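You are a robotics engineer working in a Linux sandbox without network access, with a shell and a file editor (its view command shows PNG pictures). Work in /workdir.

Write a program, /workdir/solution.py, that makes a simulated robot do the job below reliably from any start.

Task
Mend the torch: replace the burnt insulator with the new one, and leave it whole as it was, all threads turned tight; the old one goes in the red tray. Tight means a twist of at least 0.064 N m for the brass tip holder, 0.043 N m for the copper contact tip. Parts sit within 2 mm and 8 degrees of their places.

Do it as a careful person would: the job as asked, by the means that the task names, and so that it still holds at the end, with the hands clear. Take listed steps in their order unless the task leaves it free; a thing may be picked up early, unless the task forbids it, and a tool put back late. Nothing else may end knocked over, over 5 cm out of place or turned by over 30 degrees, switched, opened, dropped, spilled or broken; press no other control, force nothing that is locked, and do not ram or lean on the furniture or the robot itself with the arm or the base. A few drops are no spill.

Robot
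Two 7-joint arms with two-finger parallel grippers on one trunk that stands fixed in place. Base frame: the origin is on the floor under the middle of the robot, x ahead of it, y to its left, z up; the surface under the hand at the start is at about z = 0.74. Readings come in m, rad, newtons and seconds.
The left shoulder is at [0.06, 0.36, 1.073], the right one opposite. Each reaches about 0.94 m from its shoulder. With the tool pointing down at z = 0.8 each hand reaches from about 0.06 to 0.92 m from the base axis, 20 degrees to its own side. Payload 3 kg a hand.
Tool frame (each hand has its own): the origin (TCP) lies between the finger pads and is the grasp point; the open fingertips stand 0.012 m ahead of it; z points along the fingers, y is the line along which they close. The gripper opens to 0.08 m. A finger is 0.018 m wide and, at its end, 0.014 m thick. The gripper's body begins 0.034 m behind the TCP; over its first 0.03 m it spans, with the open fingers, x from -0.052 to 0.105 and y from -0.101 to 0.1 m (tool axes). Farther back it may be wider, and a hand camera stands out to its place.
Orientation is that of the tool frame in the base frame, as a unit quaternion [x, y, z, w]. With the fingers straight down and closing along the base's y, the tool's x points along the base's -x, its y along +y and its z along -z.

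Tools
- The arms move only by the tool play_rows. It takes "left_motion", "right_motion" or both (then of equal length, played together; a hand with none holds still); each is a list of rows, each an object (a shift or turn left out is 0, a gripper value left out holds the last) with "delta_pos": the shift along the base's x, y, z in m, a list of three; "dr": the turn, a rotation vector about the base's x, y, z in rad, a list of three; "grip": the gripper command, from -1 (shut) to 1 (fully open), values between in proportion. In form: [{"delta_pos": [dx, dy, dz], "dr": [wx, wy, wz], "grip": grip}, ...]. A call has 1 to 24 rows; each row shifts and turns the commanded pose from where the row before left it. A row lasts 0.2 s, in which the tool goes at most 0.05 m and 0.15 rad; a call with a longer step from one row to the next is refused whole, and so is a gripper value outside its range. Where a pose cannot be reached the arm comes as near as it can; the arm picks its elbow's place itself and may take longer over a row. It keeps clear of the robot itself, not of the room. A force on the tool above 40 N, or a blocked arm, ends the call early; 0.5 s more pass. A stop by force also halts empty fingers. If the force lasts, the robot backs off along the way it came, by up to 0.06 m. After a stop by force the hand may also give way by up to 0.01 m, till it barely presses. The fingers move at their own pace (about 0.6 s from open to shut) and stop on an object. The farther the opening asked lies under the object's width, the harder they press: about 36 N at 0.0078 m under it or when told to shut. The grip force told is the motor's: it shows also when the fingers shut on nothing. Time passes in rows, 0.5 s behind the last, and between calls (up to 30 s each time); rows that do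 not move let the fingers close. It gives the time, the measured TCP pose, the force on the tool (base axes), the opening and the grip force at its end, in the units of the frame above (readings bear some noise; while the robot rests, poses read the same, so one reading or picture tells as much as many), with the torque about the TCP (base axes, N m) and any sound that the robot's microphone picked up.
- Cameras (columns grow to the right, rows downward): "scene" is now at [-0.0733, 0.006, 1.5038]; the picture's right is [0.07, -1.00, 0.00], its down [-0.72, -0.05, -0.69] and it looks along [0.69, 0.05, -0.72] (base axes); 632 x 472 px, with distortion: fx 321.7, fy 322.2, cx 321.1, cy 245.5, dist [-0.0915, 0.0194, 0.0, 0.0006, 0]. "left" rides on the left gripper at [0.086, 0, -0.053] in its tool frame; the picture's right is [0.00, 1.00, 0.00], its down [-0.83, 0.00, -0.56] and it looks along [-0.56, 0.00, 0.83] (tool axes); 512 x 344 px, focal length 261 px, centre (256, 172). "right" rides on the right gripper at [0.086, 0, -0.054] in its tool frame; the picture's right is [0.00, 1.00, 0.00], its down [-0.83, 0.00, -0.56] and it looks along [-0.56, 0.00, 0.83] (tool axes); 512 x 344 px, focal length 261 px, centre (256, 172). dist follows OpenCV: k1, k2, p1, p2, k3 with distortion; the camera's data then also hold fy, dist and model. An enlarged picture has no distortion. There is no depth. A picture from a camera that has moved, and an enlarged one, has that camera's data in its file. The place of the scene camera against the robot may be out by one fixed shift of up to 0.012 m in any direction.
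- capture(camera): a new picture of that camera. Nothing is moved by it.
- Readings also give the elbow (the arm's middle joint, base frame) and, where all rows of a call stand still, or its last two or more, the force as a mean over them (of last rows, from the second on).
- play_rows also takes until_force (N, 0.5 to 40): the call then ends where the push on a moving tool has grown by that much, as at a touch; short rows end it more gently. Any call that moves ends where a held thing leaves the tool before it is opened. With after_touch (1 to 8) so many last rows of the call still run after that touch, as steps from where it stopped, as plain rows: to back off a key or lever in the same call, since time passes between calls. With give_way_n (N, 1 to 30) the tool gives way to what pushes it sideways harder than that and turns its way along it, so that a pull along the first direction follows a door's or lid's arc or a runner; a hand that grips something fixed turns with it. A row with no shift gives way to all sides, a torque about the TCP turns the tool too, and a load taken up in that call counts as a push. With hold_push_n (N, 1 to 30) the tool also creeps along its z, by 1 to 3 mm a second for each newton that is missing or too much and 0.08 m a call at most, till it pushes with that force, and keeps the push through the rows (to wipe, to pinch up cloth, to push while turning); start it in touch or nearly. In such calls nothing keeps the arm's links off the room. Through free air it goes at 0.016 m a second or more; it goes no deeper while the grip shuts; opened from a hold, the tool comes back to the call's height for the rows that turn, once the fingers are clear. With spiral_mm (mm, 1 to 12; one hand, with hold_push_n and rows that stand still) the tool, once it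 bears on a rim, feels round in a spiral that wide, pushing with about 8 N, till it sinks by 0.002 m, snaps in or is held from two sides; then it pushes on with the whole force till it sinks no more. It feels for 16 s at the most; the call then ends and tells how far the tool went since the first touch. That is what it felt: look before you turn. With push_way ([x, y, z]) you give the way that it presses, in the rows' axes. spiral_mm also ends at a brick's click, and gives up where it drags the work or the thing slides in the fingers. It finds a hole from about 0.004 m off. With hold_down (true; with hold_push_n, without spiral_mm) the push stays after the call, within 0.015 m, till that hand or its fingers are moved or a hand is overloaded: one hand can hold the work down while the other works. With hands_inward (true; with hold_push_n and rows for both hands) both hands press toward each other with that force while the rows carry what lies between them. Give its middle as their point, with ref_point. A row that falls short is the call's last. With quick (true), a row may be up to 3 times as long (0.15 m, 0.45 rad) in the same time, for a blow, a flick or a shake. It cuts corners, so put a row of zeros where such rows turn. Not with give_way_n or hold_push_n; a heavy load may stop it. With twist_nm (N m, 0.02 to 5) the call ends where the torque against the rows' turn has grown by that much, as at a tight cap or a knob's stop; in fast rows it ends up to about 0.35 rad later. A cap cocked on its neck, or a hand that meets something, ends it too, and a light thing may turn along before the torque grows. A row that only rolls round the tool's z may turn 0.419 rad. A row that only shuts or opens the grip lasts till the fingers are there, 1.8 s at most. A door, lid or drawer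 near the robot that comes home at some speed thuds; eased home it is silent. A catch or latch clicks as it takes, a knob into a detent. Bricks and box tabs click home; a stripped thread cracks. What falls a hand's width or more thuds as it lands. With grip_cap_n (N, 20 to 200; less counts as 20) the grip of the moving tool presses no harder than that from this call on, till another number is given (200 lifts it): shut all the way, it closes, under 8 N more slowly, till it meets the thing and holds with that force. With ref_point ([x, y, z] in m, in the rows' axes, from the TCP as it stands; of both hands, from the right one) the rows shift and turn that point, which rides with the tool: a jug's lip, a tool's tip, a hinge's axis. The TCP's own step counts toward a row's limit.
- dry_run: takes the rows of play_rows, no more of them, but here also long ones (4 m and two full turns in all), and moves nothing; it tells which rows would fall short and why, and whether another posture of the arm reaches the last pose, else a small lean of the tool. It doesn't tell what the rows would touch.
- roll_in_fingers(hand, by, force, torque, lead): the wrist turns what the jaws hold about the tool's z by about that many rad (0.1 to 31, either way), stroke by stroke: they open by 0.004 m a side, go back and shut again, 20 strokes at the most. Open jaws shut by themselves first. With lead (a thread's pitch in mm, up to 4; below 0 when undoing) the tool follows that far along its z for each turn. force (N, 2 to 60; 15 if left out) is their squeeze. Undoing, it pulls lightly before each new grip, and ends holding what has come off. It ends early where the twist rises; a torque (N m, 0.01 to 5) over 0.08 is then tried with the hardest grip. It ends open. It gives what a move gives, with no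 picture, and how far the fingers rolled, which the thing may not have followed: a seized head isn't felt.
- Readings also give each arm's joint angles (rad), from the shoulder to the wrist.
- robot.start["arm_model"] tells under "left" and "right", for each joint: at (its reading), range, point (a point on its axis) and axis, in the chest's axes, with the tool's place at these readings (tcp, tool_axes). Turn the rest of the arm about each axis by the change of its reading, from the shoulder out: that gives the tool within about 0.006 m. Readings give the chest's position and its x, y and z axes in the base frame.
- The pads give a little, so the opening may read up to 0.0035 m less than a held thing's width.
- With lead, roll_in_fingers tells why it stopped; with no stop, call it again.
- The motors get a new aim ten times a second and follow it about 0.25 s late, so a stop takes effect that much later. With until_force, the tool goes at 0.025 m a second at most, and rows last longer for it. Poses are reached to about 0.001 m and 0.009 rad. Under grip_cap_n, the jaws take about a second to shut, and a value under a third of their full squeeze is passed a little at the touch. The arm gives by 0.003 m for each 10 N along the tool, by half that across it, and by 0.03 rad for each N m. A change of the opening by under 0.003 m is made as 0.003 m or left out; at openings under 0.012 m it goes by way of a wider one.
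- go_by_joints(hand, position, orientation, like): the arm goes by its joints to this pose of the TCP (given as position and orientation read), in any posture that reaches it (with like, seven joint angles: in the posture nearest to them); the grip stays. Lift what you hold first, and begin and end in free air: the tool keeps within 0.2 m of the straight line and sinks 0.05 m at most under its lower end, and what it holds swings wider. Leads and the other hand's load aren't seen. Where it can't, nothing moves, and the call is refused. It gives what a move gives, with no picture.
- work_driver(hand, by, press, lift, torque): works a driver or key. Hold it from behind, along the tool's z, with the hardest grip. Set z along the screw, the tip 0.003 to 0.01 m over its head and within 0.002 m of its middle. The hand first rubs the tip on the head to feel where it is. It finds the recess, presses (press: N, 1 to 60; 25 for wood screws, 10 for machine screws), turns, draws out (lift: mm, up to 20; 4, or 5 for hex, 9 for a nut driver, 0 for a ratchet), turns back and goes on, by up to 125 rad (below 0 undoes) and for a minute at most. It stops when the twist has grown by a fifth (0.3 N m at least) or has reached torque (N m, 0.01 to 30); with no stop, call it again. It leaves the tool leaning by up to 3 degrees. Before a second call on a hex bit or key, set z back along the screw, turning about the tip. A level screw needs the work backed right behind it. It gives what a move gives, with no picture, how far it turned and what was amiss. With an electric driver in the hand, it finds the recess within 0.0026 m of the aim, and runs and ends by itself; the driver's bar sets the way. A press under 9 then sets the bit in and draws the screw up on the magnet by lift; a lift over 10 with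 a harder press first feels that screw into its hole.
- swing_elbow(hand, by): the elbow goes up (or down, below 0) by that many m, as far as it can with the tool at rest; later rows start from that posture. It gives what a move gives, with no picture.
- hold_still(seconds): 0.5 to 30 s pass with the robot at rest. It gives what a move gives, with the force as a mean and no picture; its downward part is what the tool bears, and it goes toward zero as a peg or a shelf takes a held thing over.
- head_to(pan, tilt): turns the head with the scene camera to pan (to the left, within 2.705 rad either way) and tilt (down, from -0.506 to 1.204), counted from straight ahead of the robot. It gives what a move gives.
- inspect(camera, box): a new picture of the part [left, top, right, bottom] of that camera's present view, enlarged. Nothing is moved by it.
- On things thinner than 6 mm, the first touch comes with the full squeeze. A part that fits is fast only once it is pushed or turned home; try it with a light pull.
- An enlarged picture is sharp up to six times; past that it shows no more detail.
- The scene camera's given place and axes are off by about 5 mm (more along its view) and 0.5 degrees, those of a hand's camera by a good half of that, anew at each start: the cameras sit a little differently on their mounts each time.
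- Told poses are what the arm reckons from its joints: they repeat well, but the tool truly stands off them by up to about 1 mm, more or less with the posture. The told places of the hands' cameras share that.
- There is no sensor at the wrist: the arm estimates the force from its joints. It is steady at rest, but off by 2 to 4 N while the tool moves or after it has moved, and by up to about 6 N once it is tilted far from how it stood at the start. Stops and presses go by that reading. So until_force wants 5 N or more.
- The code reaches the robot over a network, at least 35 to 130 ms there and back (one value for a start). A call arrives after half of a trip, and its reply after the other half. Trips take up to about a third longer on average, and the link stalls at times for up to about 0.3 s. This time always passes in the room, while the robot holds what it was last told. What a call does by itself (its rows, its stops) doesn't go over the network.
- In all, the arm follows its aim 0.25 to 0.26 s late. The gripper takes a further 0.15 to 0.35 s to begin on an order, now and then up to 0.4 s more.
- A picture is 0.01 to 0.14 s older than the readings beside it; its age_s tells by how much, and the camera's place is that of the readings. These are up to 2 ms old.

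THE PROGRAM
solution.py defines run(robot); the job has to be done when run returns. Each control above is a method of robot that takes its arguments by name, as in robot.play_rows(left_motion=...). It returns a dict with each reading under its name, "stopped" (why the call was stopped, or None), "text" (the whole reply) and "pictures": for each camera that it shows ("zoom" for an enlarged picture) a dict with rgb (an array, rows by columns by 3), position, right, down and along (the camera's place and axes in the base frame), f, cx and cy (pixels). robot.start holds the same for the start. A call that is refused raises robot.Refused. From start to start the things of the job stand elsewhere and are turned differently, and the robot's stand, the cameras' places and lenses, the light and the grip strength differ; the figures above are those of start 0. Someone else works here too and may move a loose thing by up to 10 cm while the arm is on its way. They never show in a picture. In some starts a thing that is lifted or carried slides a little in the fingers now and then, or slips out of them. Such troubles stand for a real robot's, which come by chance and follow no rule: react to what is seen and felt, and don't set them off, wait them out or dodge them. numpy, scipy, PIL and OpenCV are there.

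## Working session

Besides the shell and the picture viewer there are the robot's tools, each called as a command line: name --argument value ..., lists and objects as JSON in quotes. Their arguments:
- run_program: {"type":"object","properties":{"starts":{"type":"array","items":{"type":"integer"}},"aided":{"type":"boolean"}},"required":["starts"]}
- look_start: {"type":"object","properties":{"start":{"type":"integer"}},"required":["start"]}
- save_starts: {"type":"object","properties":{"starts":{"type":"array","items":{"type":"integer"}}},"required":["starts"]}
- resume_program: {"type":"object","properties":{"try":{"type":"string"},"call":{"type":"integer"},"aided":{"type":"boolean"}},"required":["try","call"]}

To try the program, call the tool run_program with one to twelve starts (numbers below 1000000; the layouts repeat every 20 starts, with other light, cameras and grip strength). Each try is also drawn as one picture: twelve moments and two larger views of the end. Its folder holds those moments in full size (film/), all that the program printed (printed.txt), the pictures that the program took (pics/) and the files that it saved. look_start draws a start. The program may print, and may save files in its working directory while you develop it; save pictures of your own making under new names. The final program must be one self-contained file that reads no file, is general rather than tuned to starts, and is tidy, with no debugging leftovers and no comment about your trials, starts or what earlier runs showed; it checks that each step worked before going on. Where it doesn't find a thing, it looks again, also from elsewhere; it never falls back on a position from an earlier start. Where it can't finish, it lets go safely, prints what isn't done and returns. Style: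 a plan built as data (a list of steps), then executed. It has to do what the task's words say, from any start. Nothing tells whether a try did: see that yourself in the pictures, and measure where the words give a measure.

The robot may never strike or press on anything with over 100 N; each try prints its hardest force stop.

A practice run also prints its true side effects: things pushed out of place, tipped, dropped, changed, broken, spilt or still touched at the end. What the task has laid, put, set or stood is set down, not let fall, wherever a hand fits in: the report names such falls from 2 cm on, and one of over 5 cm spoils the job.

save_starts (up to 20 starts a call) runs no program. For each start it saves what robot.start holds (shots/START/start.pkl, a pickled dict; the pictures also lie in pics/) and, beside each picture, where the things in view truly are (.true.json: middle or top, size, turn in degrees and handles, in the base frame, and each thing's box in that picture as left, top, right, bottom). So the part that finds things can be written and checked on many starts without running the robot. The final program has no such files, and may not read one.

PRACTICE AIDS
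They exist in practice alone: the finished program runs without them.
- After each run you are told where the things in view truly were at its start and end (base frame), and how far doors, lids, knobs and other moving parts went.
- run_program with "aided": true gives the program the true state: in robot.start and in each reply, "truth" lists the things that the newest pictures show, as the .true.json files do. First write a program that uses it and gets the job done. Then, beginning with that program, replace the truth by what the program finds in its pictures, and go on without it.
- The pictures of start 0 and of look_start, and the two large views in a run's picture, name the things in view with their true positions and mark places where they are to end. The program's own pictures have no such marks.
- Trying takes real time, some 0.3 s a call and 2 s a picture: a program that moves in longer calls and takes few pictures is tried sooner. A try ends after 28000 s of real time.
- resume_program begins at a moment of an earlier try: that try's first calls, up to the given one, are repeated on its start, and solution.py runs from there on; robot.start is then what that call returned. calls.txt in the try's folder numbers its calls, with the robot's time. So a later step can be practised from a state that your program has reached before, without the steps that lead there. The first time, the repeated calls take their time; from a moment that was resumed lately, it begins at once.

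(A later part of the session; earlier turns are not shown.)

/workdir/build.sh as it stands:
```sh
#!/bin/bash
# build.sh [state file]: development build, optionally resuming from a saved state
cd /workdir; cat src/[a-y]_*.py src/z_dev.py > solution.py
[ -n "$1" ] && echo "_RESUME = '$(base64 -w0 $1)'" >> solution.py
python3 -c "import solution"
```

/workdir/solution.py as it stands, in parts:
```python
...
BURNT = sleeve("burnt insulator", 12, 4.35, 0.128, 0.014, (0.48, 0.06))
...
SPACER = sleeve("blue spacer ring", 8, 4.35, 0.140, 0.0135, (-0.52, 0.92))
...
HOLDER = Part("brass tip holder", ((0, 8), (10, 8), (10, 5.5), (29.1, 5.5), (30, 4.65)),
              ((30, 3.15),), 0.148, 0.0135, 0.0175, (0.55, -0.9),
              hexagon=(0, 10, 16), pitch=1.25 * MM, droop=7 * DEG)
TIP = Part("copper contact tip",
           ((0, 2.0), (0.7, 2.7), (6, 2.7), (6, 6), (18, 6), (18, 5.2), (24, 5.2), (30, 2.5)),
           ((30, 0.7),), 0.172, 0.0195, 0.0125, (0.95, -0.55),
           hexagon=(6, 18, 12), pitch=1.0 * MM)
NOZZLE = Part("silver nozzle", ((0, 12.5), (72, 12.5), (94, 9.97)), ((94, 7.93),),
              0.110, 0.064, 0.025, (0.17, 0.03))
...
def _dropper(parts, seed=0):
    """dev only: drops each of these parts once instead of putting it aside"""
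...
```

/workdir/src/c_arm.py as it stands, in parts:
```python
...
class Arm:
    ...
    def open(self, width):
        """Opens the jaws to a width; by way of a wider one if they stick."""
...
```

View /workdir/pics/m.png

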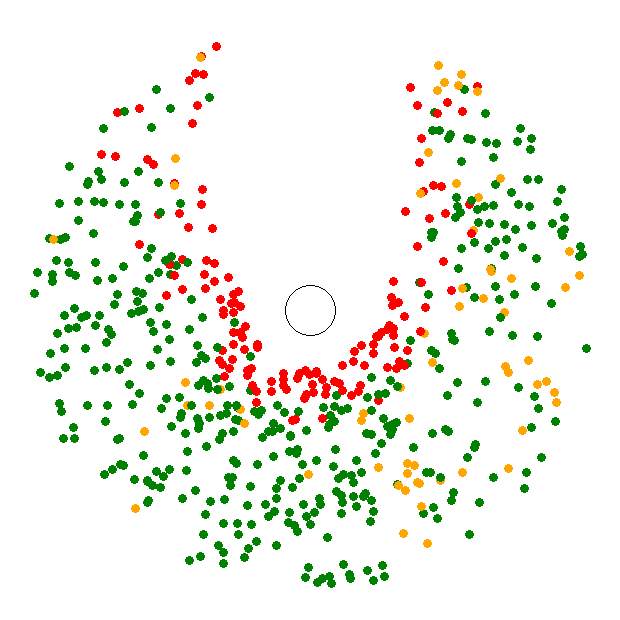

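```bash
cd /workdir && ./build.sh && cat >> solution.py <<'E'
_run2 = run
def run(robot):
    k = int(abs(robot.start['left_position'][0]) * 1e4) % 2
    _dropper([NOZZLE, SPACER, BURNT] if k else [TIP, HOLDER, BURNT])
    _run2(robot)
E
python3 -c "import solution"
```

```text
(no output)
```

run_program --starts '[62,69,24,1018,71,72,73,74,75,76]' --aided true

```text
start 62: the program ran to its end; ended at 753 s after 507 calls; force stops 0; side effects: none; picture: runs/054_start62/film.png
truly, at the start (base frame, m): new insulator middle [0.554, -0.243, 0.746], turned 84.0 degrees; silver nozzle middle [0.55, -0.08, 0.897], turned -90.0 degrees; mig scrap top [0.471, -0.06, 0.744], turned 44.0 degrees; long plain rib middle [0.602, -0.59, 0.77], turned -90.0 degrees; long holed plate middle [0.654, -0.59, 0.77], turned -90.0 degrees
truly, at the end (base frame, m): new insulator middle [0.554, -0.243, 0.746], turned 84.0 degrees; blue spacer ring middle [0.479, -0.097, 0.748], turned -62.0 degrees; white gas diffuser middle [0.402, 0.028, 0.75], turned -105.0 degrees; brass tip holder middle [0.449, 0.06, 0.755], turned 55.0 degrees; copper contact tip middle [0.572, 0.095, 0.761], turned -120.0 degrees; silver nozzle middle [0.4, 0.311, 0.787], turned 152.0 degrees; burnt insulator middle [0.55, -0.081, 0.874], turned -94.0 degrees; mig scrap top [0.475, -0.059, 0.744], turned 44.0 degrees; grooved blue roller middle [0.525, 0.37, 0.746], turned -90.0 degrees
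Trying again: dropped on purpose.
Trying again: dropped on purpose.
Trying again: the blue spacer ring is no longer where it stood.
Trying again: the blue spacer ring is no longer where it stood.
Trying again: the blue spacer ring is no longer where it stood.
Trying again: the blue spacer ring is no longer where it stood.
Trying again: something is in the way of the fingers at the blue spacer ring.
Trying again: something is in the way of the fingers at the blue spacer ring.
Trying again: something is in the way of the fingers at the blue spacer ring.
Trying again: something is in the way of the fingers at the blue spacer ring.
Trying again: something is in the way of the fingers at the blue spacer ring.
Stopped: too many setbacks. Not done: lift off the spacer; put the burnt insulator in the tray; fit the new insulator; fit the spacer; screw the tip holder tight; fit the diffuser; screw the contact tip tight; push the nozzle on; check the tray; take the hands away
calls 507 time 752.7 real 495

start 69: the program ran to its end; ended at 517 s after 248 calls; force stops 0; side effects: mig nozzle on the floor; picture: runs/054_start69/film.png
truly, at the start (base frame, m): new insulator middle [0.675, -0.034, 0.746], turned 74.0 degrees; copper contact tip middle [0.55, 0.12, 0.927], turned -90.0 degrees; silver nozzle middle [0.55, 0.12, 0.897], turned -90.0 degrees; mig scrap top [0.45, 0.043, 0.744], turned 154.0 degrees; grooved yellow roller middle [0.525, 0.43, 0.746], turned -90.0 degrees; grooved yellow roller middle [0.593, 0.43, 0.746], turned -90.0 degrees; plain black roller middle [0.525, 0.5, 0.746], turned -90.0 degrees; grooved blue roller middle [0.593, 0.5, 0.746], turned -90.0 degrees; red axle cap middle [0.661, 0.5, 0.746], turned -90.0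 degrees; grooved blue roller middle [0.525, 0.57, 0.746], turned -90.0 degrees; plain black roller middle [0.593, 0.57, 0.746], turned -90.0 degrees; long plain rib middle [0.602, -0.39, 0.77], turned -90.0 degrees
truly, at the end (base frame, m): new insulator middle [0.675, -0.034, 0.746], turned 74.0 degrees; blue spacer ring middle [0.55, 0.12, 0.884], turned -90.0 degrees; white gas diffuser middle [0.55, 0.12, 0.908], turned -90.0 degrees; brass tip holder middle [0.55, 0.12, 0.903], turned -90.0 degrees; copper contact tip middle [0.55, 0.12, 0.927], turned -90.0 degrees; burnt insulator middle [0.55, 0.12, 0.874], turned -90.0 degrees; mig scrap top [0.45, 0.043, 0.744], turned 154.0 degrees; plain black roller middle [0.525, 0.5, 0.746], turned -90.0 degrees; grooved yellow roller middle [0.536, 0.445, 0.746], turned -89.0 degrees; grooved blue roller middle [0.525, 0.57, 0.746], turned -90.0 degrees
Trying again: the silver nozzle has left the left hand.
Trying again: the silver nozzle is not to be found.
Trying again: the silver nozzle is not to be found.
Trying again: the silver nozzle is not to be found.
Trying again: the silver nozzle is not to be found.
Trying again: the silver nozzle is not to be found.
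Trying again: the silver nozzle is not to be found.
Trying again: the silver nozzle is not to be found.
Trying again: the silver nozzle is not to be found.
Trying again: the silver nozzle is not to be found.
Stopped: too many setbacks. Not done: pull off the nozzle; unscrew the contact tip; lift off the diffuser; unscrew the tip holder; lift off the spacer; put the burnt insulator in the tray; fit the new insulator; fit the spacer; screw the tip holder tight; fit the diffuser; screw the contact tip tight; push the nozzle on; check the tray; take the hands away
calls 248 time 517.3 real 394

start 24: the program ran to its end; ended at 681 s after 410 calls; force stops 0; side effects: none; picture: runs/054_start24/film.png
truly, at the start (base frame, m): new insulator middle [0.534, 0.049, 0.746], turned 3.0 degrees; copper contact tip middle [0.55, 0.12, 0.927], turned -90.0 degrees; silver nozzle middle [0.55, 0.12, 0.897], turned -90.0 degrees; mig scrap top [0.57, -0.048, 0.744], turned -63.0 degrees; grooved yellow roller middle [0.593, 0.43, 0.746], turned -90.0 degrees; grooved yellow roller middle [0.525, 0.43, 0.746], turned -90.0 degrees; red tray middle [0.57, -0.048, 0.752], turned -63.0 degrees; grooved blue roller middle [0.593, 0.5, 0.746], turned -90.0 degrees; plain black roller middle [0.525, 0.5, 0.746], turned -90.0 degrees; red axle cap middle [0.661, 0.5, 0.746], turned -90.0 degrees
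truly, at the end (base frame, m): new insulator middle [0.534, 0.049, 0.746], turned 3.0 degrees; blue spacer ring middle [0.55, 0.12, 0.884], turned -90.0 degrees; white gas diffuser middle [0.55, 0.12, 0.908], turned -90.0 degrees; brass tip holder middle [0.55, 0.12, 0.903], turned -90.0 degrees; copper contact tip middle [0.55, 0.12, 0.927], turned -90.0 degrees; silver nozzle middle [0.403, 0.395, 0.753], turned 2.0 degrees; burnt insulator middle [0.55, 0.12, 0.874], turned -90.0 degrees; mig scrap top [0.57, -0.048, 0.744], turned -63.0 degrees; grooved yellow roller middle [0.525, 0.43, 0.746], turned -90.0 degrees; plain black roller middle [0.529, 0.524, 0.746], turned -111.0 degrees; grooved blue roller middle [0.525, 0.57, 0.746], turned -90.0 degrees
Trying again: dropped on purpose.
Trying again: the silver nozzle has left the left hand.
Trying again: the silver nozzle has left the left hand.
Trying again: the silver nozzle has left the left hand.
Trying again: the silver nozzle has left the left hand.
Trying again: the silver nozzle has left the left hand.
Trying again: the silver nozzle has left the left hand.
Trying again: the silver nozzle has left the left hand.
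Trying again: the silver nozzle has left the left hand.
Trying again: the silver nozzle is not to be found.
Stopped: too many setbacks. Not done: pull off the nozzle; unscrew the contact tip; lift off the diffuser; unscrew the tip holder; lift off the spacer; put the burnt insulator in the tray; fit the new insulator; fit the spacer; screw the tip holder tight; fit the diffuser; screw the contact tip tight; push the nozzle on; check the tray; take the hands away
calls 410 time 681.4 real 525

start 1018: the program ran to its end; ended at 1217 s after 845 calls; force stops 0; side effects: none; picture: runs/054_start1018/film.png
truly, at the start (base frame, m): new insulator middle [0.668, 0.012, 0.746], turned 119.0 degrees; copper contact tip middle [0.55, 0.12, 0.927], turned -90.0 degrees; silver nozzle middle [0.55, 0.12, 0.897], turned -90.0 degrees; mig scrap top [0.425, -0.002, 0.744], turned -48.0 degrees
truly, at the end (base frame, m): copper contact tip middle [0.55, 0.12, 0.927], turned 119.0 degrees; silver nozzle middle [0.55, 0.12, 0.897], turned -153.0 degrees; burnt insulator middle [0.431, -0.002, 0.75], turned -105.0 degrees; mig scrap top [0.425, -0.002, 0.744], turned -48.0 degrees; plain black roller middle [0.525, 0.5, 0.746], turned -90.0 degrees; grooved yellow roller middle [0.525, 0.43, 0.746], turned -90.0 degrees; grooved blue roller middle [0.525, 0.57, 0.746], turned -90.0 degrees
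Trying again: dropped on purpose.
Trying again: dropped on purpose.
Trying again: the right arm does not reach [0.4  0.19 1.  ].
The torch is mended.
calls 845 time 1216.5 real 789

start 71: the program ran to its end; ended at 997 s after 624 calls; force stops 0; side effects: mig burnt was dropped, not set down; picture: runs/054_start71/film.png
truly, at the start (base frame, m): new insulator middle [0.517, 0.097, 0.746], turned -1.0 degrees; copper contact tip middle [0.55, 0.02, 0.927], turned -90.0 degrees; silver nozzle middle [0.55, 0.02, 0.897], turned -90.0 degrees; mig scrap top [0.602, -0.144, 0.744], turned -114.0 degrees
truly, at the end (base frame, m): 
Trying again: dropped on purpose.
Trying again: dropped on purpose.
Trying again: dropped on purpose.
Trying again: the burnt insulator is no longer where it stood.
Trying again: the burnt insulator is no longer where it stood.
Trying again: the burnt insulator is no longer where it stood.
Trying again: the burnt insulator is no longer where it stood.
Trying again: the burnt insulator is no longer where it stood.
Trying again: the burnt insulator is no longer where it stood.
Trying again: the burnt insulator is no longer where it stood.
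Trying again: the burnt insulator is no longer where it stood.
Trying again: the burnt insulator is no longer where it stood.
Stopped: too many setbacks. Not done: put the burnt insulator in the tray; fit the new insulator; fit the spacer; screw the tip holder tight; fit the diffuser; screw the contact tip tight; push the nozzle on; check the tray; take the hands away
calls 624 time 997.1 real 592

start 72: the program ran to its end; ended at 592 s after 384 calls; force stops 0; side effects: none; picture: runs/054_start72/film.png
truly, at the start (base frame, m): new insulator middle [0.43, 0.219, 0.746], turned -123.0 degrees; copper contact tip middle [0.6, 0.07, 0.927], turned -90.0 degrees; silver nozzle middle [0.6, 0.07, 0.897], turned -90.0 degrees; mig scrap top [0.619, -0.098, 0.744], turned -123.0 degrees; red tray middle [0.619, -0.098, 0.752], turned -123.0 degrees; grooved yellow roller middle [0.575, 0.38, 0.746], turned -90.0 degrees
truly, at the end (base frame, m): new insulator middle [0.43, 0.219, 0.746], turned -123.0 degrees; blue spacer ring middle [0.734, 0.093, 0.749], turned 135.0 degrees; white gas diffuser middle [0.481, 0.151, 0.75], turned -90.0 degrees; brass tip holder middle [0.438, 0.117, 0.755], turned -120.0 degrees; copper contact tip middle [0.623, 0.245, 0.761], turned -120.0 degrees; silver nozzle middle [0.451, 0.461, 0.787], turned -178.0 degrees; burnt insulator middle [0.601, 0.07, 0.874], turned -90.0 degrees; mig scrap top [0.619, -0.098, 0.744], turned -123.0 degrees
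Trying again: dropped on purpose.
Trying again: dropped on purpose.
Stopped: there is no room for the hand at the blue spacer ring. Not done: lift off the spacer; put the burnt insulator in the tray; fit the new insulator; fit the spacer; screw the tip holder tight; fit the diffuser; screw the contact tip tight; push the nozzle on; check the tray; take the hands away
calls 384 time 591.9 real 403

start 73: the program ran to its end; ended at 1388 s after 916 calls; force stops 0; side effects: none; picture: runs/054_start73/film.png
truly, at the start (base frame, m): new insulator middle [0.495, 0.042, 0.746], turned 81.0 degrees; copper contact tip middle [0.55, -0.08, 0.927], turned -90.0 degrees; silver nozzle middle [0.55, -0.08, 0.897], turned -90.0 degrees; mig scrap top [0.413, -0.093, 0.744], turned -153.0 degrees; grooved yellow roller middle [0.593, 0.23, 0.746], turned -90.0 degrees; grooved yellow roller middle [0.525, 0.23, 0.746], turned -90.0 degrees; red axle cap middle [0.661, 0.3, 0.746], turned -90.0 degrees; grooved blue roller middle [0.593, 0.3, 0.746], turned -90.0 degrees; plain black roller middle [0.525, 0.3, 0.746], turned -90.0 degrees
truly, at the end (base frame, m): silver nozzle middle [0.55, -0.08, 0.897], turned -89.0 degrees; burnt insulator middle [0.422, -0.099, 0.75], turned -118.0 degrees; mig scrap top [0.416, -0.1, 0.744], turned -153.0 degrees; grooved blue roller middle [0.525, 0.37, 0.746], turned -90.0 degrees; drive gear middle [0.525, 0.61, 0.75], turned -90.0 degrees
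Trying again: dropped on purpose.
Trying again: dropped on purpose.
Trying again: dropped on purpose.
The torch is mended.
calls 916 time 1387.7 real 867

start 74: the program ran to its end; ended at 1150 s after 816 calls; force stops 0; side effects: none; picture: runs/054_start74/film.png
truly, at the start (base frame, m): new insulator middle [0.607, 0.154, 0.746], turned 102.0 degrees; copper contact tip middle [0.65, 0.07, 0.927], turned -90.0 degrees; silver nozzle middle [0.65, 0.07, 0.897], turned -90.0 degrees; mig scrap top [0.583, -0.066, 0.744], turned -166.0 degrees; grooved yellow roller middle [0.625, 0.38, 0.746], turned -90.0 degrees; red tray middle [0.583, -0.066, 0.752], turned -166.0 degrees
truly, at the end (base frame, m): copper contact tip middle [0.65, 0.07, 0.927], turned 119.0 degrees; silver nozzle middle [0.65, 0.07, 0.897], turned -178.0 degrees; burnt insulator middle [0.588, -0.066, 0.75], turned -89.0 degrees; mig scrap top [0.583, -0.066, 0.744], turned -166.0 degrees
Trying again: dropped on purpose.
Trying again: dropped on purpose.
Trying again: the right arm does not reach [0.49 0.12 1.  ].
The torch is mended.
calls 816 time 1150.1 real 748

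start 75: the program ran to its end; ended at 1578 s after 1072 calls; force stops 0; side effects: none; picture: runs/054_start75/film.png
truly, at the start (base frame, m): new insulator middle [0.414, 0.125, 0.746], turned 38.0 degrees; copper contact tip middle [0.55, 0.02, 0.927], turned -90.0 degrees; silver nozzle middle [0.55, 0.02, 0.897], turned -90.0 degrees; mig scrap top [0.629, -0.186, 0.744], turned -97.0 degrees; long plain rib middle [0.602, -0.49, 0.77], turned -90.0 degrees; long holed plate middle [0.654, -0.49, 0.77], turned -90.0 degrees; red tray middle [0.629, -0.186, 0.752], turned -97.0 degrees; long holed plate middle [0.706, -0.49, 0.77], turned -90.0 degrees; long plain rib middle [0.758, -0.49, 0.77], turned -90.0 degrees; torch leaflet middle [0.853, 0.101, 0.873], turned -86.0 degrees
truly, at the end (base frame, m): silver nozzle middle [0.55, 0.02, 0.897], turned 45.0 degrees; burnt insulator middle [0.635, -0.186, 0.75], turned -72.0 degrees; mig scrap top [0.629, -0.186, 0.744], turned -97.0 degrees; grooved blue roller middle [0.525, 0.47, 0.746], turned -90.0 degrees; plain black roller middle [0.525, 0.4, 0.746], turned -90.0 degrees
Trying again: dropped on purpose.
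Trying again: the silver nozzle has left the left hand.
Trying again: the silver nozzle has left the left hand.
Trying again: something is in the way of the fingers at the silver nozzle.
Trying again: dropped on purpose.
Trying again: dropped on purpose.
Trying again: the burnt insulator is no longer where it stood.
Trying again: the copper contact tip has slid in the fingers.
The torch is mended.
calls 1072 time 1578.2 real 1057

start 76: the program ran to its end; ended at 1092 s after 696 calls; force stops 0; side effects: none; picture: runs/054_start76/film.png
truly, at the start (base frame, m): new insulator middle [0.698, 0.152, 0.746], turned -170.0 degrees; copper contact tip middle [0.6, 0.07, 0.927], turned -90.0 degrees; silver nozzle middle [0.6, 0.07, 0.897], turned -90.0 degrees; mig scrap top [0.673, -0.099, 0.744], turned 33.0 degrees; grooved yellow roller middle [0.575, 0.38, 0.746], turned -90.0 degrees; grooved yellow roller middle [0.643, 0.38, 0.746], turned -90.0 degrees; plain black roller middle [0.575, 0.45, 0.746], turned -90.0 degrees; grooved blue roller middle [0.643, 0.45, 0.746], turned -90.0 degrees; red axle cap middle [0.711, 0.45, 0.746], turned -90.0 degrees; grooved blue roller middle [0.575, 0.52, 0.746], turned -90.0 degrees; plain black roller middle [0.643, 0.52, 0.746], turned -90.0 degrees; red tray middle [0.673, -0.099, 0.752], turned 33.0 degrees; red axle cap middle [0.711, 0.52, 0.746], turned -90.0 degrees
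truly, at the end (base frame, m): new insulator middle [0.698, 0.152, 0.746], turned -170.0 degrees; blue spacer ring middle [0.6, 0.07, 0.884], turned -90.0 degrees; white gas diffuser middle [0.6, 0.07, 0.908], turned -90.0 degrees; brass tip holder middle [0.6, 0.07, 0.903], turned -90.0 degrees; copper contact tip middle [0.622, 0.251, 0.758], turned 131.0 degrees; silver nozzle middle [0.449, 0.46, 0.787], turned -89.0 degrees; burnt insulator middle [0.6, 0.07, 0.874], turned -90.0 degrees; mig scrap top [0.673, -0.099, 0.744], turned 33.0 degrees
Trying again: the silver nozzle has left the left hand.
Trying again: dropped on purpose.
Trying again: the copper contact tip does not go into the block.
Trying again: the copper contact tip does not go into the block.
Trying again: the copper contact tip does not go into the block.
Trying again: the copper contact tip does not go into the block.
Trying again: the copper contact tip has not stayed where it was put.
Trying again: the copper contact tip is not to be found.
Trying again: the copper contact tip is not to be found.
Trying again: the copper contact tip is not to be found.
Trying again: the copper contact tip is not to be found.
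Stopped: too many setbacks. Not done: unscrew the contact tip; lift off the diffuser; unscrew the tip holder; lift off the spacer; put the burnt insulator in the tray; fit the new insulator; fit the spacer; screw the tip holder tight; fit the diffuser; screw the contact tip tight; push the nozzle on; check the tray; take the hands away
calls 696 time 1092.1 real 714
```

```bash
cd /workdir && grep -n -A62 "pull off the nozzle" runs/054_start24/log.txt | cut -c1-190
```

```text
6:== [65] t=87.8 pull off the nozzle
7-[69] sight nozzle @[549.9 120.6 850.3] err=[-0.1 0.6 0.3] tilt=0 yaw=-90.0 match=0.56 tint=0.04 moved=[ 0. 0.06 -13.61]
8-   [75] heard: pop
9-   [81] heard: thud
10-DROPPED [('silver noz', [0.446, 0.414, 0.753], -115.0, 90)]
11-[83] SLIP why=dropped on purpose
12-[88] identify nozzle @[402.7 432.4 752.9] err=[-1. -2.2 -0.1] tilt=90 yaw=-115.0 match=[0.14 0.44] up=0.0 tint=0.12 out=True
13-[90] room nozzle @[458.4 405.2 753.9] room=14.0 pose=[-26. 0.] opening=39.0 arm=left
14-[94] lying nozzle @[402.9 434. 752.9] err=[-0.5 0.1 -0.1] tilt=90 yaw=-115.0 match=0.48 tint=0.16 heading=-25.0
15-[100] room nozzle @[385. 498. 753.7] room=22.0 pose=[0. 0.] opening=39.0 arm=left
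16-   [101] STOP stopped in row 3 (left hand): the held thing left the tool; the commanded pose is now the measured one
17-[102] SLIP why=the silver nozzle has left the left hand
18-[108] identify nozzle @[428.8 496.7 752.9] err=[-1. -1.9 -0.1] tilt=90 yaw=-114.0 match=[0.3 0.46] up=0.0 tint=0.12 out=True
19-[110] room nozzle @[471. 476.1 753.9] room=4.0 pose=[14. 0.] opening=67.0 arm=left
20-[114] lying nozzle @[429.4 498. 752.9] err=[-0. 0.2 -0.1] tilt=90 yaw=-114.0 match=0.6 tint=0.18 heading=-25.0
21-[120] room nozzle @[369.6 498. 753.7] room=22.0 pose=[0. 0.] opening=39.0 arm=left
22-[124] room nozzle @[369.6 498. 753.7] room=22.0 pose=[0. 0.] opening=39.0 arm=left
23-[135] lying nozzle @[321.9 497.8 752.9] err=[-2.1 -0.3 0.9] tilt=90 yaw=-90.0 match=0.5 tint=0.21 heading=-0.06
24-[137] room nozzle @[383.9 497.7 756.5] room=22.0 pose=[-0.06 50. ] opening=39.0 arm=left
25-[142] lying nozzle @[322.9 498.6 752.9] err=[-1.1 0.6 0.9] tilt=90 yaw=-90.0 match=0.47 tint=0.14 heading=-0.06
26-[149] room nozzle @[399.1 513.3 802.6] room=22.0 pose=[-75. -40.] opening=39.0 arm=left
27-[153] room nozzle @[399.1 513.3 802.6] room=22.0 pose=[-75. -40.] opening=39.0 arm=left
28-[167] sight nozzle @[399.1 510. 740.4] err=[ 0.1 -0. 0.4] tilt=0 yaw=-120.0 match=0.51 tint=0.12 moved=[-0.31 -0.2 0. ]
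29-[169] room nozzle @[399.1 510. 804.4] room=22.0 pose=[0. 0.] opening=39.0 arm=left
30-[173] sight nozzle @[399.2 509.9 740.4] err=[ 0.2 -0.1 0.4] tilt=0 yaw=-120.0 match=0.51 tint=0.09 moved=[ 0.1 -0.08 0. ]
31-[176] sight nozzle @[399.2 510.2 740.4] err=[0.2 0.2 0.4] tilt=0 yaw=-120.0 match=0.52 tint=0.06 moved=[-0.02 0.29 0. ]
32-[181] sight nozzle @[398.9 510.1 740.4] err=[-0.1 0.1 0.4] tilt=0 yaw=-120.0 match=0.38 tint=0.01 moved=[-0.32 -0.09 0. ]
33-[184] room nozzle @[400.3 509.6 804.2] room=22.0 pose=[0. 0.] opening=39.0 arm=left
34-   [185] heard: thud
35-   [185] STOP stopped in row 9 (left hand): the held thing left the tool; the commanded pose is now the measured one
36-[186] SLIP why=the silver nozzle has left the left hand
37-[191] identify nozzle @[405. 530.1 752.9] err=[ 3. 1.3 -0.1] tilt=90 yaw=-165.0 match=[0.03 0.52] up=0.0 tint=0.13 out=True
38-[193] room nozzle @[387.9 589.7 753.9] room=22.0 pose=[-74. 0.] opening=39.0 arm=left
39-[197] lying nozzle @[400.2 529.4 752.9] err=[-1. 0.8 -0.1] tilt=90 yaw=-165.0 match=0.41 tint=0.16 heading=105.0
40-[205] room nozzle @[381.5 504. 753.6] room=22.0 pose=[-120. 0.] opening=39.0 arm=left
41-[209] room nozzle @[381.5 504. 753.6] room=22.0 pose=[-120. 0.] opening=39.0 arm=left
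42-   [212] STOP stopped in row 10 (left hand): the held thing left the tool; the commanded pose is now the measured one
43-[213] SLIP why=the silver nozzle has left the left hand
44-[219] identify nozzle @[346.8 453. 752.9] err=[-0.2 0.1 -0.1] tilt=90 yaw=142.0 match=[0.09 0.52] up=0.0 tint=0.17 out=True
45-[221] room nozzle @[385. 501.9 756.5] room=22.0 pose=[52. 50.] opening=39.0 arm=left
46-[226] lying nozzle @[348.9 451.6 752.9] err=[ 1.8 -1.4 -0.1] tilt=90 yaw=142.0 match=0.45 tint=0.02 heading=52.0
47-[232] room nozzle @[399.1 513.4 802.5] room=22.0 pose=[-75. -40.] opening=39.0 arm=left
48-   [233] heard: thud
49-   [233] STOP stopped in row 8 (left hand): the held thing left the tool; the commanded pose is now the measured one
50-[234] SLIP why=the silver nozzle has left the left hand
51-[240] identify nozzle @[351.1 451.5 752.9] err=[-0.7 -0. -0.1] tilt=90 yaw=143.0 match=[0.08 0.53] up=0.0 tint=0.15 out=True
52-[242] room nozzle @[388.4 501. 756.5] room=22.0 pose=[53. 50.] opening=39.0 arm=left
53-[247] lying nozzle @[350.2 451.9 752.9] err=[ 0.4 -1.1 -0.1] tilt=90 yaw=143.0 match=0.45 tint=0.04 heading=50.0
54-[255] room nozzle @[399. 513.7 802. ] room=22.0 pose=[-75. -40.] opening=39.0 arm=left
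55-[259] room nozzle @[399. 513.7 802. ] room=22.0 pose=[-75. -40.] opening=39.0 arm=left
56-   [261] heard: thud
57-   [261] STOP stopped in row 4 (left hand): the held thing left the tool; the commanded pose is now the measured one
58-[262] SLIP why=the silver nozzle has left the left hand
59-[267] identify nozzle @[389.2 518.2 752.9] err=[-0.2 0.5 -0.1] tilt=90 yaw=83.0 match=[0.19 0.46] up=0.0 tint=0.18 out=True
60-[269] room nozzle @[450.7 510.6 753.9] room=22.0 pose=[-7. 0.] opening=39.0 arm=left
61-[273] lying nozzle @[389.5 519.4 752.9] err=[ 0.1 0.8 -0.1] tilt=90 yaw=83.0 match=0.51 tint=0.17 heading=-8.0
62-[279] room nozzle @[384.7 498. 753.8] room=22.0 pose=[0. 0.] opening=39.0 arm=left
63-   [280] STOP stopped in row 4 (left hand): the held thing left the tool; the commanded pose is now the measured one
64-[281] SLIP why=the silver nozzle has left the left hand
65-[287] identify nozzle @[378.9 520.3 752.9] err=[-0.4 0.4 -0.1] tilt=90 yaw=84.0 match=[0.17 0.47] up=0.0 tint=0.17 out=True
66-[289] room nozzle @[440.5 513.8 753.9] room=22.0 pose=[-6. 0.] opening=39.0 arm=left
67-[295] lying nozzle @[378.6 520.4 752.9] err=[-0.6 0.5 -0.1] tilt=90 yaw=84.0 match=0.51 tint=0.17 heading=-6.0
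68-[301] room nozzle @[385. 498. 754.] room=22.0 pose=[0. 0.] opening=39.0 arm=left
```

```bash
cd /workdir && grep -A26 "put the burnt" runs/054_start71/log.txt | cut -c1-190; echo ------; grep -A30 "lift off the spacer" runs/054_start62/log.txt | cut -c1-190
```

```text
== [411] t=608.3 put the burnt insulator in the tray
[418] sight insula @[549.1 21.6 867.5] match=0.27 tint=0.01 moved=[ -0. 0.23 -13.23]
   [430] heard: thud
DROPPED [('burnt insu', [0.55, 0.02, 0.874], -90.0, 0)]
[432] SLIP why=dropped on purpose
[440] identify insula @[290.9 217.4 749. ] match=[0.12 0.35] up=0.0 tint=0.13 out=True
[442] identify insula @[437. 110.5 740. ] match=[0.48] up=1.0 tint=0.28 out=True
[444] identify insula @[436.9 110.7 740. ] match=[0.5] up=1.0 tint=0.27 out=True
[451] room insula @[436.9 110.7 754. ] room=4.0 pose=[45. 0.] opening=32.0 arm=right
[455] sight insula @[432. 115.5 740. ] match=0.27 tint=0.26 moved=[-4.98 4.78 0. ]
[458] sight insula @[434.7 111.2 740. ] match=0.19 tint=0.19 moved=[ 2.71 -4.25 0. ]
[458] SLIP why=the burnt insulator is no longer where it stood
[463] identify insula @[437.1 110.4 740. ] match=[0.48] up=1.0 tint=0.27 out=True
[464] identify insula @[437. 110.5 740. ] match=[0.49] up=1.0 tint=0.28 out=True
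[470] room insula @[437. 110.5 754. ] room=4.0 pose=[225. 0.] opening=32.0 arm=right
[474] sight insula @[430.9 114.6 740. ] match=0.28 tint=0.24 moved=[-6.04 4.09 0. ]
[477] sight insula @[431.5 106.7 740. ] match=0.21 tint=0.21 moved=[ 0.52 -7.91 0. ]
[477] SLIP why=the burnt insulator is no longer where it stood
[484] identify insula @[437.2 110.7 740. ] match=[0.49] up=1.0 tint=0.27 out=True
[485] identify insula @[436.9 110.9 740. ] match=[0.48] up=1.0 tint=0.27 out=True
[493] room insula @[436.9 110.9 754. ] room=4.0 pose=[45. 0.] opening=32.0 arm=right
[497] sight insula @[431.2 114.6 740. ] match=0.28 tint=0.24 moved=[-5.79 3.75 0. ]
[500] sight insula @[434.8 111.5 740. ] match=0.18 tint=0.2 moved=[ 3.64 -3.09 0. ]
[500] SLIP why=the burnt insulator is no longer where it stood
[505] identify insula @[437.4 110.6 740. ] match=[0.49] up=1.0 tint=0.27 out=True
[506] identify insula @[437.2 110.7 740. ] match=[0.49] up=1.0 tint=0.27 out=True
[511] room insula @[437.2 110.7 754. ] room=-9.1 pose=[0. 0.] opening=32.0 arm=right
------
== [371] t=554.6 lift off the spacer
[376] sight ring @[549.9 -79.6 879.5] err=[-0.1 0.4 -0.5] tilt=0 yaw=-90.0 match=0.45 tint=0.11 moved=[ 0. 0.01 -7.2 ]
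   [386] heard: thud
DROPPED [('blue space', [0.476, -0.098, 0.748], -61.0, 0)]
[389] SLIP why=dropped on purpose
[396] identify ring @[476.3 -97.5 743.8] err=[ 0.3 0.5 -0.2] tilt=0 yaw=-61.0 match=[0.68] up=1.0 tint=0.25 out=True
[397] room ring @[476.3 -97.5 757.3] room=-28.0 pose=[30. 0.] opening=32.0 arm=right
[400] sight ring @[477.1 -97.4 743.8] err=[ 1.1 0.6 -0.2] tilt=0 yaw=-61.0 match=0.69 tint=0.38 moved=[0.87 0.14 0. ]
[404] sight ring @[476.7 -97.8 743.8] err=[ 0.7 0.2 -0.2] tilt=0 yaw=-61.0 match=0.58 tint=0.55 moved=[-0.43 -0.48 0. ]
[404] SLIP why=the blue spacer ring is no longer where it stood
[409] identify ring @[476.8 -97.9 743.8] err=[ 0.8 0.1 -0.2] tilt=0 yaw=-61.0 match=[0.68] up=1.0 tint=0.25 out=True
[410] room ring @[476.8 -97.9 757.3] room=-32.8 pose=[135. 0.] opening=32.0 arm=right
[413] sight ring @[476.8 -98. 743.8] err=[ 0.8 0. -0.2] tilt=0 yaw=-61.0 match=0.68 tint=0.29 moved=[ 0.07 -0.07 0. ]
[417] sight ring @[477.4 -97.7 743.8] err=[ 1.4 0.3 -0.2] tilt=0 yaw=-61.0 match=0.63 tint=0.62 moved=[0.61 0.25 0. ]
[417] SLIP why=the blue spacer ring is no longer where it stood
[422] identify ring @[477.2 -97.6 743.8] err=[ 1.2 0.4 -0.2] tilt=0 yaw=-61.0 match=[0.68] up=1.0 tint=0.24 out=True
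[423] room ring @[477.2 -97.6 757.3] room=-27.7 pose=[30. 0.] opening=32.0 arm=right
[426] sight ring @[477.7 -97.3 743.8] err=[ 1.7 0.7 -0.2] tilt=0 yaw=-61.0 match=0.69 tint=0.38 moved=[0.5 0.29 0. ]
[429] sight ring @[477.9 -96.6 743.8] err=[ 0.9 0.4 -0.2] tilt=0 yaw=-61.0 match=0.58 tint=0.53 moved=[0.18 0.73 0. ]
[429] SLIP why=the blue spacer ring is no longer where it stood
[433] identify ring @[477.4 -96.7 743.8] err=[ 0.4 0.3 -0.2] tilt=0 yaw=-61.0 match=[0.68] up=1.0 tint=0.24 out=True
[434] room ring @[477.4 -96.7 757.3] room=-29.2 pose=[135. 0.] opening=32.0 arm=right
[437] sight ring @[477.8 -96.9 743.8] err=[ 0.8 0.1 -0.2] tilt=0 yaw=-61.0 match=0.68 tint=0.29 moved=[ 0.4 -0.18 0. ]
[440] sight ring @[478. -96.7 743.8] err=[ 1. 0.3 -0.2] tilt=0 yaw=-61.0 match=0.62 tint=0.62 moved=[0.19 0.18 0. ]
[440] SLIP why=the blue spacer ring is no longer where it stood
[444] identify ring @[477.6 -96.6 743.8] err=[ 0.6 0.4 -0.2] tilt=0 yaw=-61.0 match=[0.68] up=1.0 tint=0.24 out=True
[445] room ring @[472.8 -95.3 757.3] room=-34.6 pose=[-15. 0.] opening=32.0 arm=right
[449] sight ring @[478.2 -96.9 743.8] err=[ 1.2 0.1 -0.2] tilt=0 yaw=-61.0 match=0.64 tint=0.37 moved=[ 0.58 -0.3 0. ]
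[452] SLIP why=something is in the way of the fingers at the blue spacer ring
[456] identify ring @[477.8 -96.7 743.8] err=[ 0.8 0.3 -0.2] tilt=0 yaw=-61.0 match=[0.68] up=1.0 tint=0.24 out=True
[457] room ring @[477.8 -96.7 757.3] room=-29.8 pose=[30. 0.] opening=32.0 arm=right
```

```bash
cd /workdir && cat > /tmp/j.py <<'E'
import sys
d=sys.argv[1]; a,b=int(sys.argv[2]),int(sys.argv[3])
calls={int(l.split()[0]):l.split()[1] for l in open(d+'/calls.txt') if l.split() and l.split()[0].isdigit()}
for j in open(d+'/joints.txt'):
    w=j.split()
    if a<=int(w[0])<=b: print(w[0],calls.get(int(w[0])),w[1],w[2:5])
E
python3 /tmp/j.py runs/054_start24 95 103; echo; python3 /tmp/j.py runs/054_start24 180 187; echo; python3 /tmp/j.py runs/054_start24 198 214; echo; grep -c . runs/044_start24/log.txt; grep -E "SLIP|twist" runs/044_start24/log.txt | head -5; for s in 69 76 75; do echo $s; grep -A14 "pull off the nozzle" runs/054_start$s/log.txt | grep -E "STOP|SLIP|thud|pop|DROP" | cut -c1-120; done
```

```text
95 135.4 play_rows ['0.4592', '0.4078', '0.7993']
96 138.4 play_rows ['0.4592', '0.4075', '0.7537']
97 139.4 play_rows ['0.4592', '0.4074', '0.7537']
98 140.5 play_rows ['0.4591', '0.4074', '0.7537']
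99 141.3 play_rows ['0.4592', '0.4074', '0.7537']
100 142.5 play_rows ['0.4591', '0.4076', '0.7653']
101 145.1 play_rows ['0.4589', '0.4077', '0.8394']
102 146.1 play_rows ['0.459', '0.4077', '0.8394']
103 147.5 play_rows ['0.459', '0.4077', '0.8395']

180 276.1 play_rows ['0.3995', '0.5098', '0.8042']
182 277.5 play_rows ['0.3995', '0.5098', '0.8042']
183 278.3 play_rows ['0.3995', '0.5098', '0.8042']
184 279.5 play_rows ['0.3992', '0.5099', '0.8163']
185 282.2 play_rows ['0.3999', '0.5106', '1.0311']
186 283.2 play_rows ['0.4', '0.5105', '1.0312']
187 284.5 play_rows ['0.4', '0.5105', '1.0311']

198 301.1 play_rows ['0.3846', '0.5901', '0.7991']
199 304.1 play_rows ['0.3847', '0.5903', '0.7536']
200 305.1 play_rows ['0.3847', '0.5901', '0.7537']
201 306.1 play_rows ['0.3839', '0.5896', '0.7536']
202 307.1 play_rows ['0.3839', '0.5895', '0.7535']
203 308.3 play_rows ['0.3839', '0.5894', '0.7536']
204 309.2 play_rows ['0.384', '0.5894', '0.7536']
205 310.4 play_rows ['0.384', '0.589', '0.7655']
206 314.9 play_rows ['0.3841', '0.5895', '1.0508']
207 317.9 play_rows ['0.3789', '0.4978', '1.0502']
208 319.0 play_rows ['0.3786', '0.498', '1.0309']
210 322.0 play_rows ['0.3783', '0.498', '1.0502']
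211 326.2 play_rows ['0.3816', '0.5051', '1.0504']
212 329.4 play_rows ['0.3814', '0.5052', '0.7905']
213 330.4 play_rows ['0.3813', '0.5053', '0.7905']
214 331.6 play_rows ['0.3813', '0.5053', '0.7905']

136
[484] twist holder opening=16.6 mNm=160.0 grip=38.7
[486] twist holder opening=16.6 mNm=140.0 grip=39.3
[495] twist holder opening=16.8 mNm=170.0 grip=39.4
[497] twist holder opening=16.6 mNm=140.0 grip=38.9
[621] twist tip opening=11.0 mNm=150.0 grip=38.7
69
   [77] heard: pop
   [80] heard: thud
   [80] STOP stopped in row 8 (left hand): the held thing left the tool; the commanded pose is now the measured one
[81] SLIP why=the silver nozzle has left the left hand
   [83] heard: thud, thud
[105] SLIP why=the silver nozzle is not to be found
76
   [78] heard: pop
[85] SLIP why=the silver nozzle has left the left hand
75
   [80] heard: pop
   [85] heard: thud
DROPPED [('silver noz', [0.437, 0.328, 0.753], -110.0, 90)]
[87] SLIP why=dropped on purpose
```

```bash
cd /workdir && grep -A75 "unscrew the contact tip" runs/054_start76/log.txt | grep -v "pull tip" | cut -c1-170 | head -64
```

```text
== [120] t=168.8 unscrew the contact tip
[125] sight tip @[600. 69.3 913.3] err=[-0. -0.7 1.3] tilt=0 yaw=-90.0 match=0.38 tint=0.1 moved=[ 0. 0.04 -2.49]
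   [195] heard: thud
DROPPED [('copper con', [0.534, 0.191, 0.746], 89.0, 90)]
[197] SLIP why=dropped on purpose
[202] identify tip @[548.5 190.1 746.8] err=[-0.5 -0.5 0.8] tilt=90 yaw=89.0 match=[0.26 0.39] up=0.0 tint=0.13 out=True
[204] room tip @[531. 190.6 754.3] room=22.0 pose=[-1.5 0. ] opening=26.5 arm=left
[208] lying tip @[548.5 190.1 746.8] err=[-0.5 -0.5 0.8] tilt=90 yaw=89.0 match=0.39 tint=0.07 heading=178.5
[216] room tip @[472.2 174.4 754.9] room=22.0 pose=[-150. 0.] opening=26.5 arm=left
[219] room tip @[472.2 174.4 754.9] room=22.0 pose=[-150. 0.] opening=26.5 arm=left
[230] lying tip @[456.1 164.9 746.8] err=[-0.8 -0.7 0.8] tilt=90 yaw=-60.0 match=0.4 tint=0.06 heading=29.55
[232] room tip @[471.4 173.5 756.9] room=22.0 pose=[29.55 50. ] opening=26.5 arm=left
[237] lying tip @[456.5 164.5 746.8] err=[-0.6 -0.8 0.8] tilt=90 yaw=-60.0 match=0.43 tint=0.06 heading=31.05
[247] room tip @[646.8 249.5 770.5] room=22.0 pose=[-135. -40.] opening=26.5 arm=left
[250] hole @[623.3 244.5 752.8] match=0.81
[252] hole @[623.3 244.5 752.8] match=0.71
[263] probe tip @[623.5 244.7 752.5] moved=[ 0.24 0.17 -0.33] force=[-1.1 -0.3 6.6]
[266] probe tip @[625. 244.9 752.5] moved=[ 1.71 0.36 -0.32] force=[-2.9 1.6 8. ]
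[269] probe tip @[622.8 244.5 752.6] moved=[-0.49 -0.04 -0.22] force=[-1.3 2.1 6. ]
[272] probe tip @[624. 246. 752.3] moved=[ 0.71 1.46 -0.52] force=[-2.1 -0.6 6.6]
[275] probe tip @[623.2 243.7 752.4] moved=[-0.09 -0.84 -0.42] force=[-3.8 1. 6.2]
[278] probe tip @[623.2 245.9 752.4] moved=[-0.09 1.36 -0.42] force=[-3.3 0.7 8.1]
[281] probe tip @[623.9 243.1 752.4] moved=[ 0.64 -1.43 -0.43] force=[-3.5 0.5 5.8]
[285] probe tip @[626.1 244.4 752.3] moved=[ 2.84 -0.13 -0.53] force=[-3.1 -0.2 3.3]
[288] probe tip @[625.2 246.3 752.4] moved=[ 1.91 1.76 -0.42] force=[-2.5 -0.6 7.9]
[292] probe tip @[623.4 246.7 752.4] moved=[ 0.11 2.16 -0.42] force=[ 0.2 -0.2 4.5]
[295] probe tip @[621.5 245.5 752.1] moved=[-1.75 0.97 -0.74] force=[-2.3 -0.7 4. ]
[298] probe tip @[620.9 244.4 752.3] moved=[-2.35 -0.13 -0.54] force=[-1.8 0.4 2.8]
[303] probe tip @[621.8 243.1 752.3] moved=[-1.45 -1.43 -0.54] force=[-1. 1.8 3.3]
[306] probe tip @[623.6 241.9 752.3] moved=[ 0.34 -2.63 -0.53] force=[-1.9 1. 3. ]
[309] probe tip @[624.9 242.4 752.4] moved=[ 1.61 -2.14 -0.42] force=[-3.7 0.2 3.3]
[310] SLIP why=the copper contact tip does not go into the block
[315] room tip @[646.8 249.5 771.3] room=22.0 pose=[-135. -40.] opening=26.5 arm=left
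[318] hole @[623.1 244.6 752.8] match=0.81
[320] hole @[622.9 244.4 752.8] match=0.72
[332] probe tip @[622.9 243.9 752.6] moved=[ 0.08 -0.54 -0.25] force=[-4.1 2.3 4.3]
[335] probe tip @[624.6 244.3 752.4] moved=[ 1.79 -0.08 -0.38] force=[-2.2 0.3 7. ]
[338] probe tip @[622.1 243.9 752.6] moved=[-0.79 -0.53 -0.27] force=[-4.3 0.9 7.5]
[341] probe tip @[623.6 244.9 752.5] moved=[ 0.71 0.47 -0.37] force=[-2.2 0.4 6.7]
[344] probe tip @[622.8 243.1 752.4] moved=[-0.01 -1.29 -0.38] force=[-2.4 -0.5 6.4]
[347] probe tip @[622.5 245.2 752.4] moved=[-0.3 0.82 -0.38] force=[-4.1 0.4 5.1]
[350] probe tip @[624. 243.2 753.1] moved=[ 1.11 -1.23 0.23] force=[-1.7 1.1 6.4]
[353] probe tip @[626. 244.7 753. ] moved=[3.11 0.27 0.13] force=[-1.1 2.1 5.4]
[356] probe tip @[624.9 245.8 753. ] moved=[2.01 1.37 0.13] force=[-2.9 1.9 7. ]
[359] probe tip @[622.8 246.7 753. ] moved=[-0.02 2.31 0.13] force=[-1.5 2.1 7.5]
[362] probe tip @[621.3 246. 752.9] moved=[-1.5 1.62 0.12] force=[-4. 0.6 6.9]
[367] probe tip @[620.5 244.8 752.8] moved=[-2.31 0.42 0.02] force=[-2.7 1. 7.5]
[370] probe tip @[621.7 242.2 752.8] moved=[-1.11 -2.18 0.02] force=[-2.7 1.2 6.8]
[373] probe tip @[623.4 241.9 752.8] moved=[ 0.51 -2.53 -0.07] force=[-2.8 2.9 6.5]
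[376] probe tip @[624.7 242.6 752.7] moved=[ 1.89 -1.78 -0.08] force=[-1.5 1.7 8.3]
[377] SLIP why=the copper contact tip does not go into the block
[382] room tip @[646.8 249.5 770.9] room=22.0 pose=[-135. -40.] opening=26.5 arm=left
[385] hole @[623.3 244.4 752.8] match=0.81
[387] hole @[623. 244.5 752.8] match=0.72
[398] probe tip @[624.2 245.3 752.4] moved=[ 1.21 0.79 -0.47] force=[-1.2 2.4 5.4]
[401] probe tip @[624.4 244.4 752.4] moved=[ 1.38 -0.08 -0.43] force=[-1.8 0.1 3.7]
[404] probe tip @[621.5 244.5 752.4] moved=[-1.51 0.02 -0.43] force=[-1.5 1.6 4.9]
[407] probe tip @[623.7 245.7 752.4] moved=[ 0.68 1.22 -0.43] force=[-1.8 0.8 3.7]
[412] probe tip @[622.3 243.5 752.1] moved=[-0.72 -0.98 -0.73] force=[-0.5 0.9 2.9]
[419] probe tip @[622.5 245.8 752. ] moved=[-0.51 1.32 -0.83] force=[-1.5 0.8 4. ]
[422] probe tip @[623.7 243.2 752.2] moved=[ 0.66 -1.25 -0.67] force=[0.2 0.3 3.4]
[426] probe tip @[625.5 244.3 752.1] moved=[ 2.49 -0.18 -0.73] force=[-1.7 1.3 3.7]
[430] probe tip @[624.5 246.1 752.1] moved=[ 1.48 1.62 -0.73] force=[-1.7 0.7 3.9]
[436] probe tip @[623.2 246.4 752.1] moved=[ 0.23 1.94 -0.75] force=[-0.2 0.6 5.1]
```

```bash
cd /workdir && cp solution.py /tmp/stress_solution.py && cat > solution.py <<'E'
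import numpy as np
def run(robot):
    def show(tag, r):
        c = robot.capture(camera='left')
        t = [x for x in c.get('truth') or [] if 'nozzle' in x['name']]
        print(tag, r['time_s'], 'tcp', r['left_position'], 'open', r['left_opening'], 'grip', r['left_grasp_force'], 'F', r['left_contact_force'], [(x['centre'], x['tilt']) for x in t], r['stopped'])
    show('start', robot.hold_still(seconds=0.5))
    show('lift', robot.play_rows(left_motion=[{'delta_pos': [0, 0, 0.004]}] * 3))
    for k in range(2): show('rest', robot.hold_still(seconds=5))
    for k in range(4):
        show('up', robot.play_rows(left_motion=[{'delta_pos': [0, 0, 0.03]}] * 7))
        show('down', robot.play_rows(left_motion=[{'delta_pos': [0, 0, -0.03]}] * 7))
E
ls runs/054_start76/pics | grep png | sed -n '38,75p' | tr '\n' ' '
```

```text
112_zoom.png 114_left.png 119_zoom.png 123_zoom.png 129_zoom.png 134_left.png 145_zoom.png 151_zoom.png 231_left.png 234_left.png 237_zoom.png 239_left.png 243_zoom.png 255_left.png 268_zoom.png 270_left.png 275_zoom.png 286_left.png 289_zoom.png 291_zoom.png 358_left.png 362_zoom.png 364_zoom.png 429_left.png 432_zoom.png 434_zoom.png 512_left.png 515_zoom.png 517_zoom.png 594_left.png 597_zoom.png 599_zoom.png 662_zoom.png 665_left.png 667_zoom.png 673_zoom.png 677_left.png 681_right.png 
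```

resume_program --try "054_start24" --call 183 --aided true

```text
start 24: the program ran to its end; ended at 310 s after 24 calls; force stops 0; side effects: none; picture: runs/055_start24/film.png
truly, at the start (base frame, m): new insulator middle [0.534, 0.049, 0.746], turned 3.0 degrees; copper contact tip middle [0.55, 0.12, 0.927], turned -90.0 degrees; silver nozzle middle [0.55, 0.12, 0.897], turned -90.0 degrees; mig scrap top [0.57, -0.048, 0.744], turned -63.0 degrees; grooved yellow roller middle [0.593, 0.43, 0.746], turned -90.0 degrees; grooved yellow roller middle [0.525, 0.43, 0.746], turned -90.0 degrees; red tray middle [0.57, -0.048, 0.752], turned -63.0 degrees; grooved blue roller middle [0.593, 0.5, 0.746], turned -90.0 degrees; plain black roller middle [0.525, 0.5, 0.746], turned -90.0 degrees; red axle cap middle [0.661, 0.5, 0.746], turned -90.0 degrees
truly, at the end (base frame, m): new insulator middle [0.534, 0.049, 0.746], turned 3.0 degrees; white gas diffuser middle [0.55, 0.12, 0.908], turned -90.0 degrees; copper contact tip middle [0.55, 0.12, 0.927], turned -90.0 degrees; silver nozzle middle [0.356, 0.483, 0.753], turned -59.0 degrees; burnt insulator middle [0.55, 0.12, 0.874], turned -90.0 degrees; mig scrap top [0.57, -0.048, 0.744], turned -63.0 degrees; grooved blue roller middle [0.525, 0.57, 0.746], turned -90.0 degrees; grooved yellow roller middle [0.525, 0.43, 0.746], turned -90.0 degrees; grooved blue roller middle [0.593, 0.5, 0.746], turned -90.0 degrees; grooved yellow roller middle [0.593, 0.43, 0.746], turned -90.0 degrees; red axle cap middle [0.661, 0.5, 0.746], turned -90.0 degrees; drive gear middle [0.525, 0.81, 0.75], turned -90.0 degrees; drive gear middle [0.525, 0.88, 0.75], turned -83.0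 degrees; drive gear middle [0.593, 0.88, 0.75], turned -69.0 degrees
start 279.4 tcp [0.3996, 0.5097, 0.8041] open 0.0251 grip 39.5 F [1.5, 1.6, 0.5] [([0.399, 0.51, 0.787], 0)] None
lift 280.8 tcp [0.3985, 0.5097, 0.8162] open 0.0251 grip 39.4 F [1.6, 1.0, -1.7] [([0.399, 0.51, 0.799], 0)] None
rest 286.5 tcp [0.3985, 0.5099, 0.8161] open 0.0251 grip 38.9 F [1.7, 0.9, -1.7] [([0.399, 0.51, 0.799], 0)] None
rest 292.2 tcp [0.3984, 0.5099, 0.8161] open 0.0251 grip 38.8 F [1.6, 0.9, -1.8] [([0.399, 0.51, 0.799], 0)] None
up 294.6 tcp [0.3994, 0.5104, 1.0265] open 0.0 grip 29.2 F [0.4, 0.9, 0.1] [([0.392, 0.504, 0.805], 16)] stopped in row 7 (left hand): the held thing left the tool; the commanded pose is now the measured one
down 296.9 tcp [0.3993, 0.5105, 0.8165] open 0.0 grip 29.5 F [1.7, 1.6, 0.6] [([0.356, 0.483, 0.753], 90)] None
up 299.0 tcp [0.3986, 0.5104, 1.0271] open 0.0 grip 29.3 F [-1.5, 1.5, -1.0] [([0.356, 0.483, 0.753], 90)] None
down 301.1 tcp [0.3996, 0.5105, 0.8166] open 0.0 grip 28.8 F [-0.3, 1.3, 1.2] [([0.356, 0.483, 0.753], 90)] None
up 303.3 tcp [0.3992, 0.5107, 1.0264] open 0.0 grip 29.6 F [-0.8, -0.2, 0.6] [([0.356, 0.483, 0.753], 90)] None
down 305.4 tcp [0.3995, 0.5098, 0.8159] open 0.0 grip 29.4 F [1.3, 1.8, -0.3] [([0.356, 0.483, 0.753], 90)] None
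up 307.6 tcp [0.3993, 0.5101, 1.0263] open 0.0 grip 29.6 F [1.1, 2.0, -1.1] [([0.356, 0.483, 0.753], 90)] None
down 309.7 tcp [0.3993, 0.5104, 0.8164] open 0.0 grip 29.9 F [0.3, 3.7, 0.5] [([0.356, 0.483, 0.753], 90)] None
```

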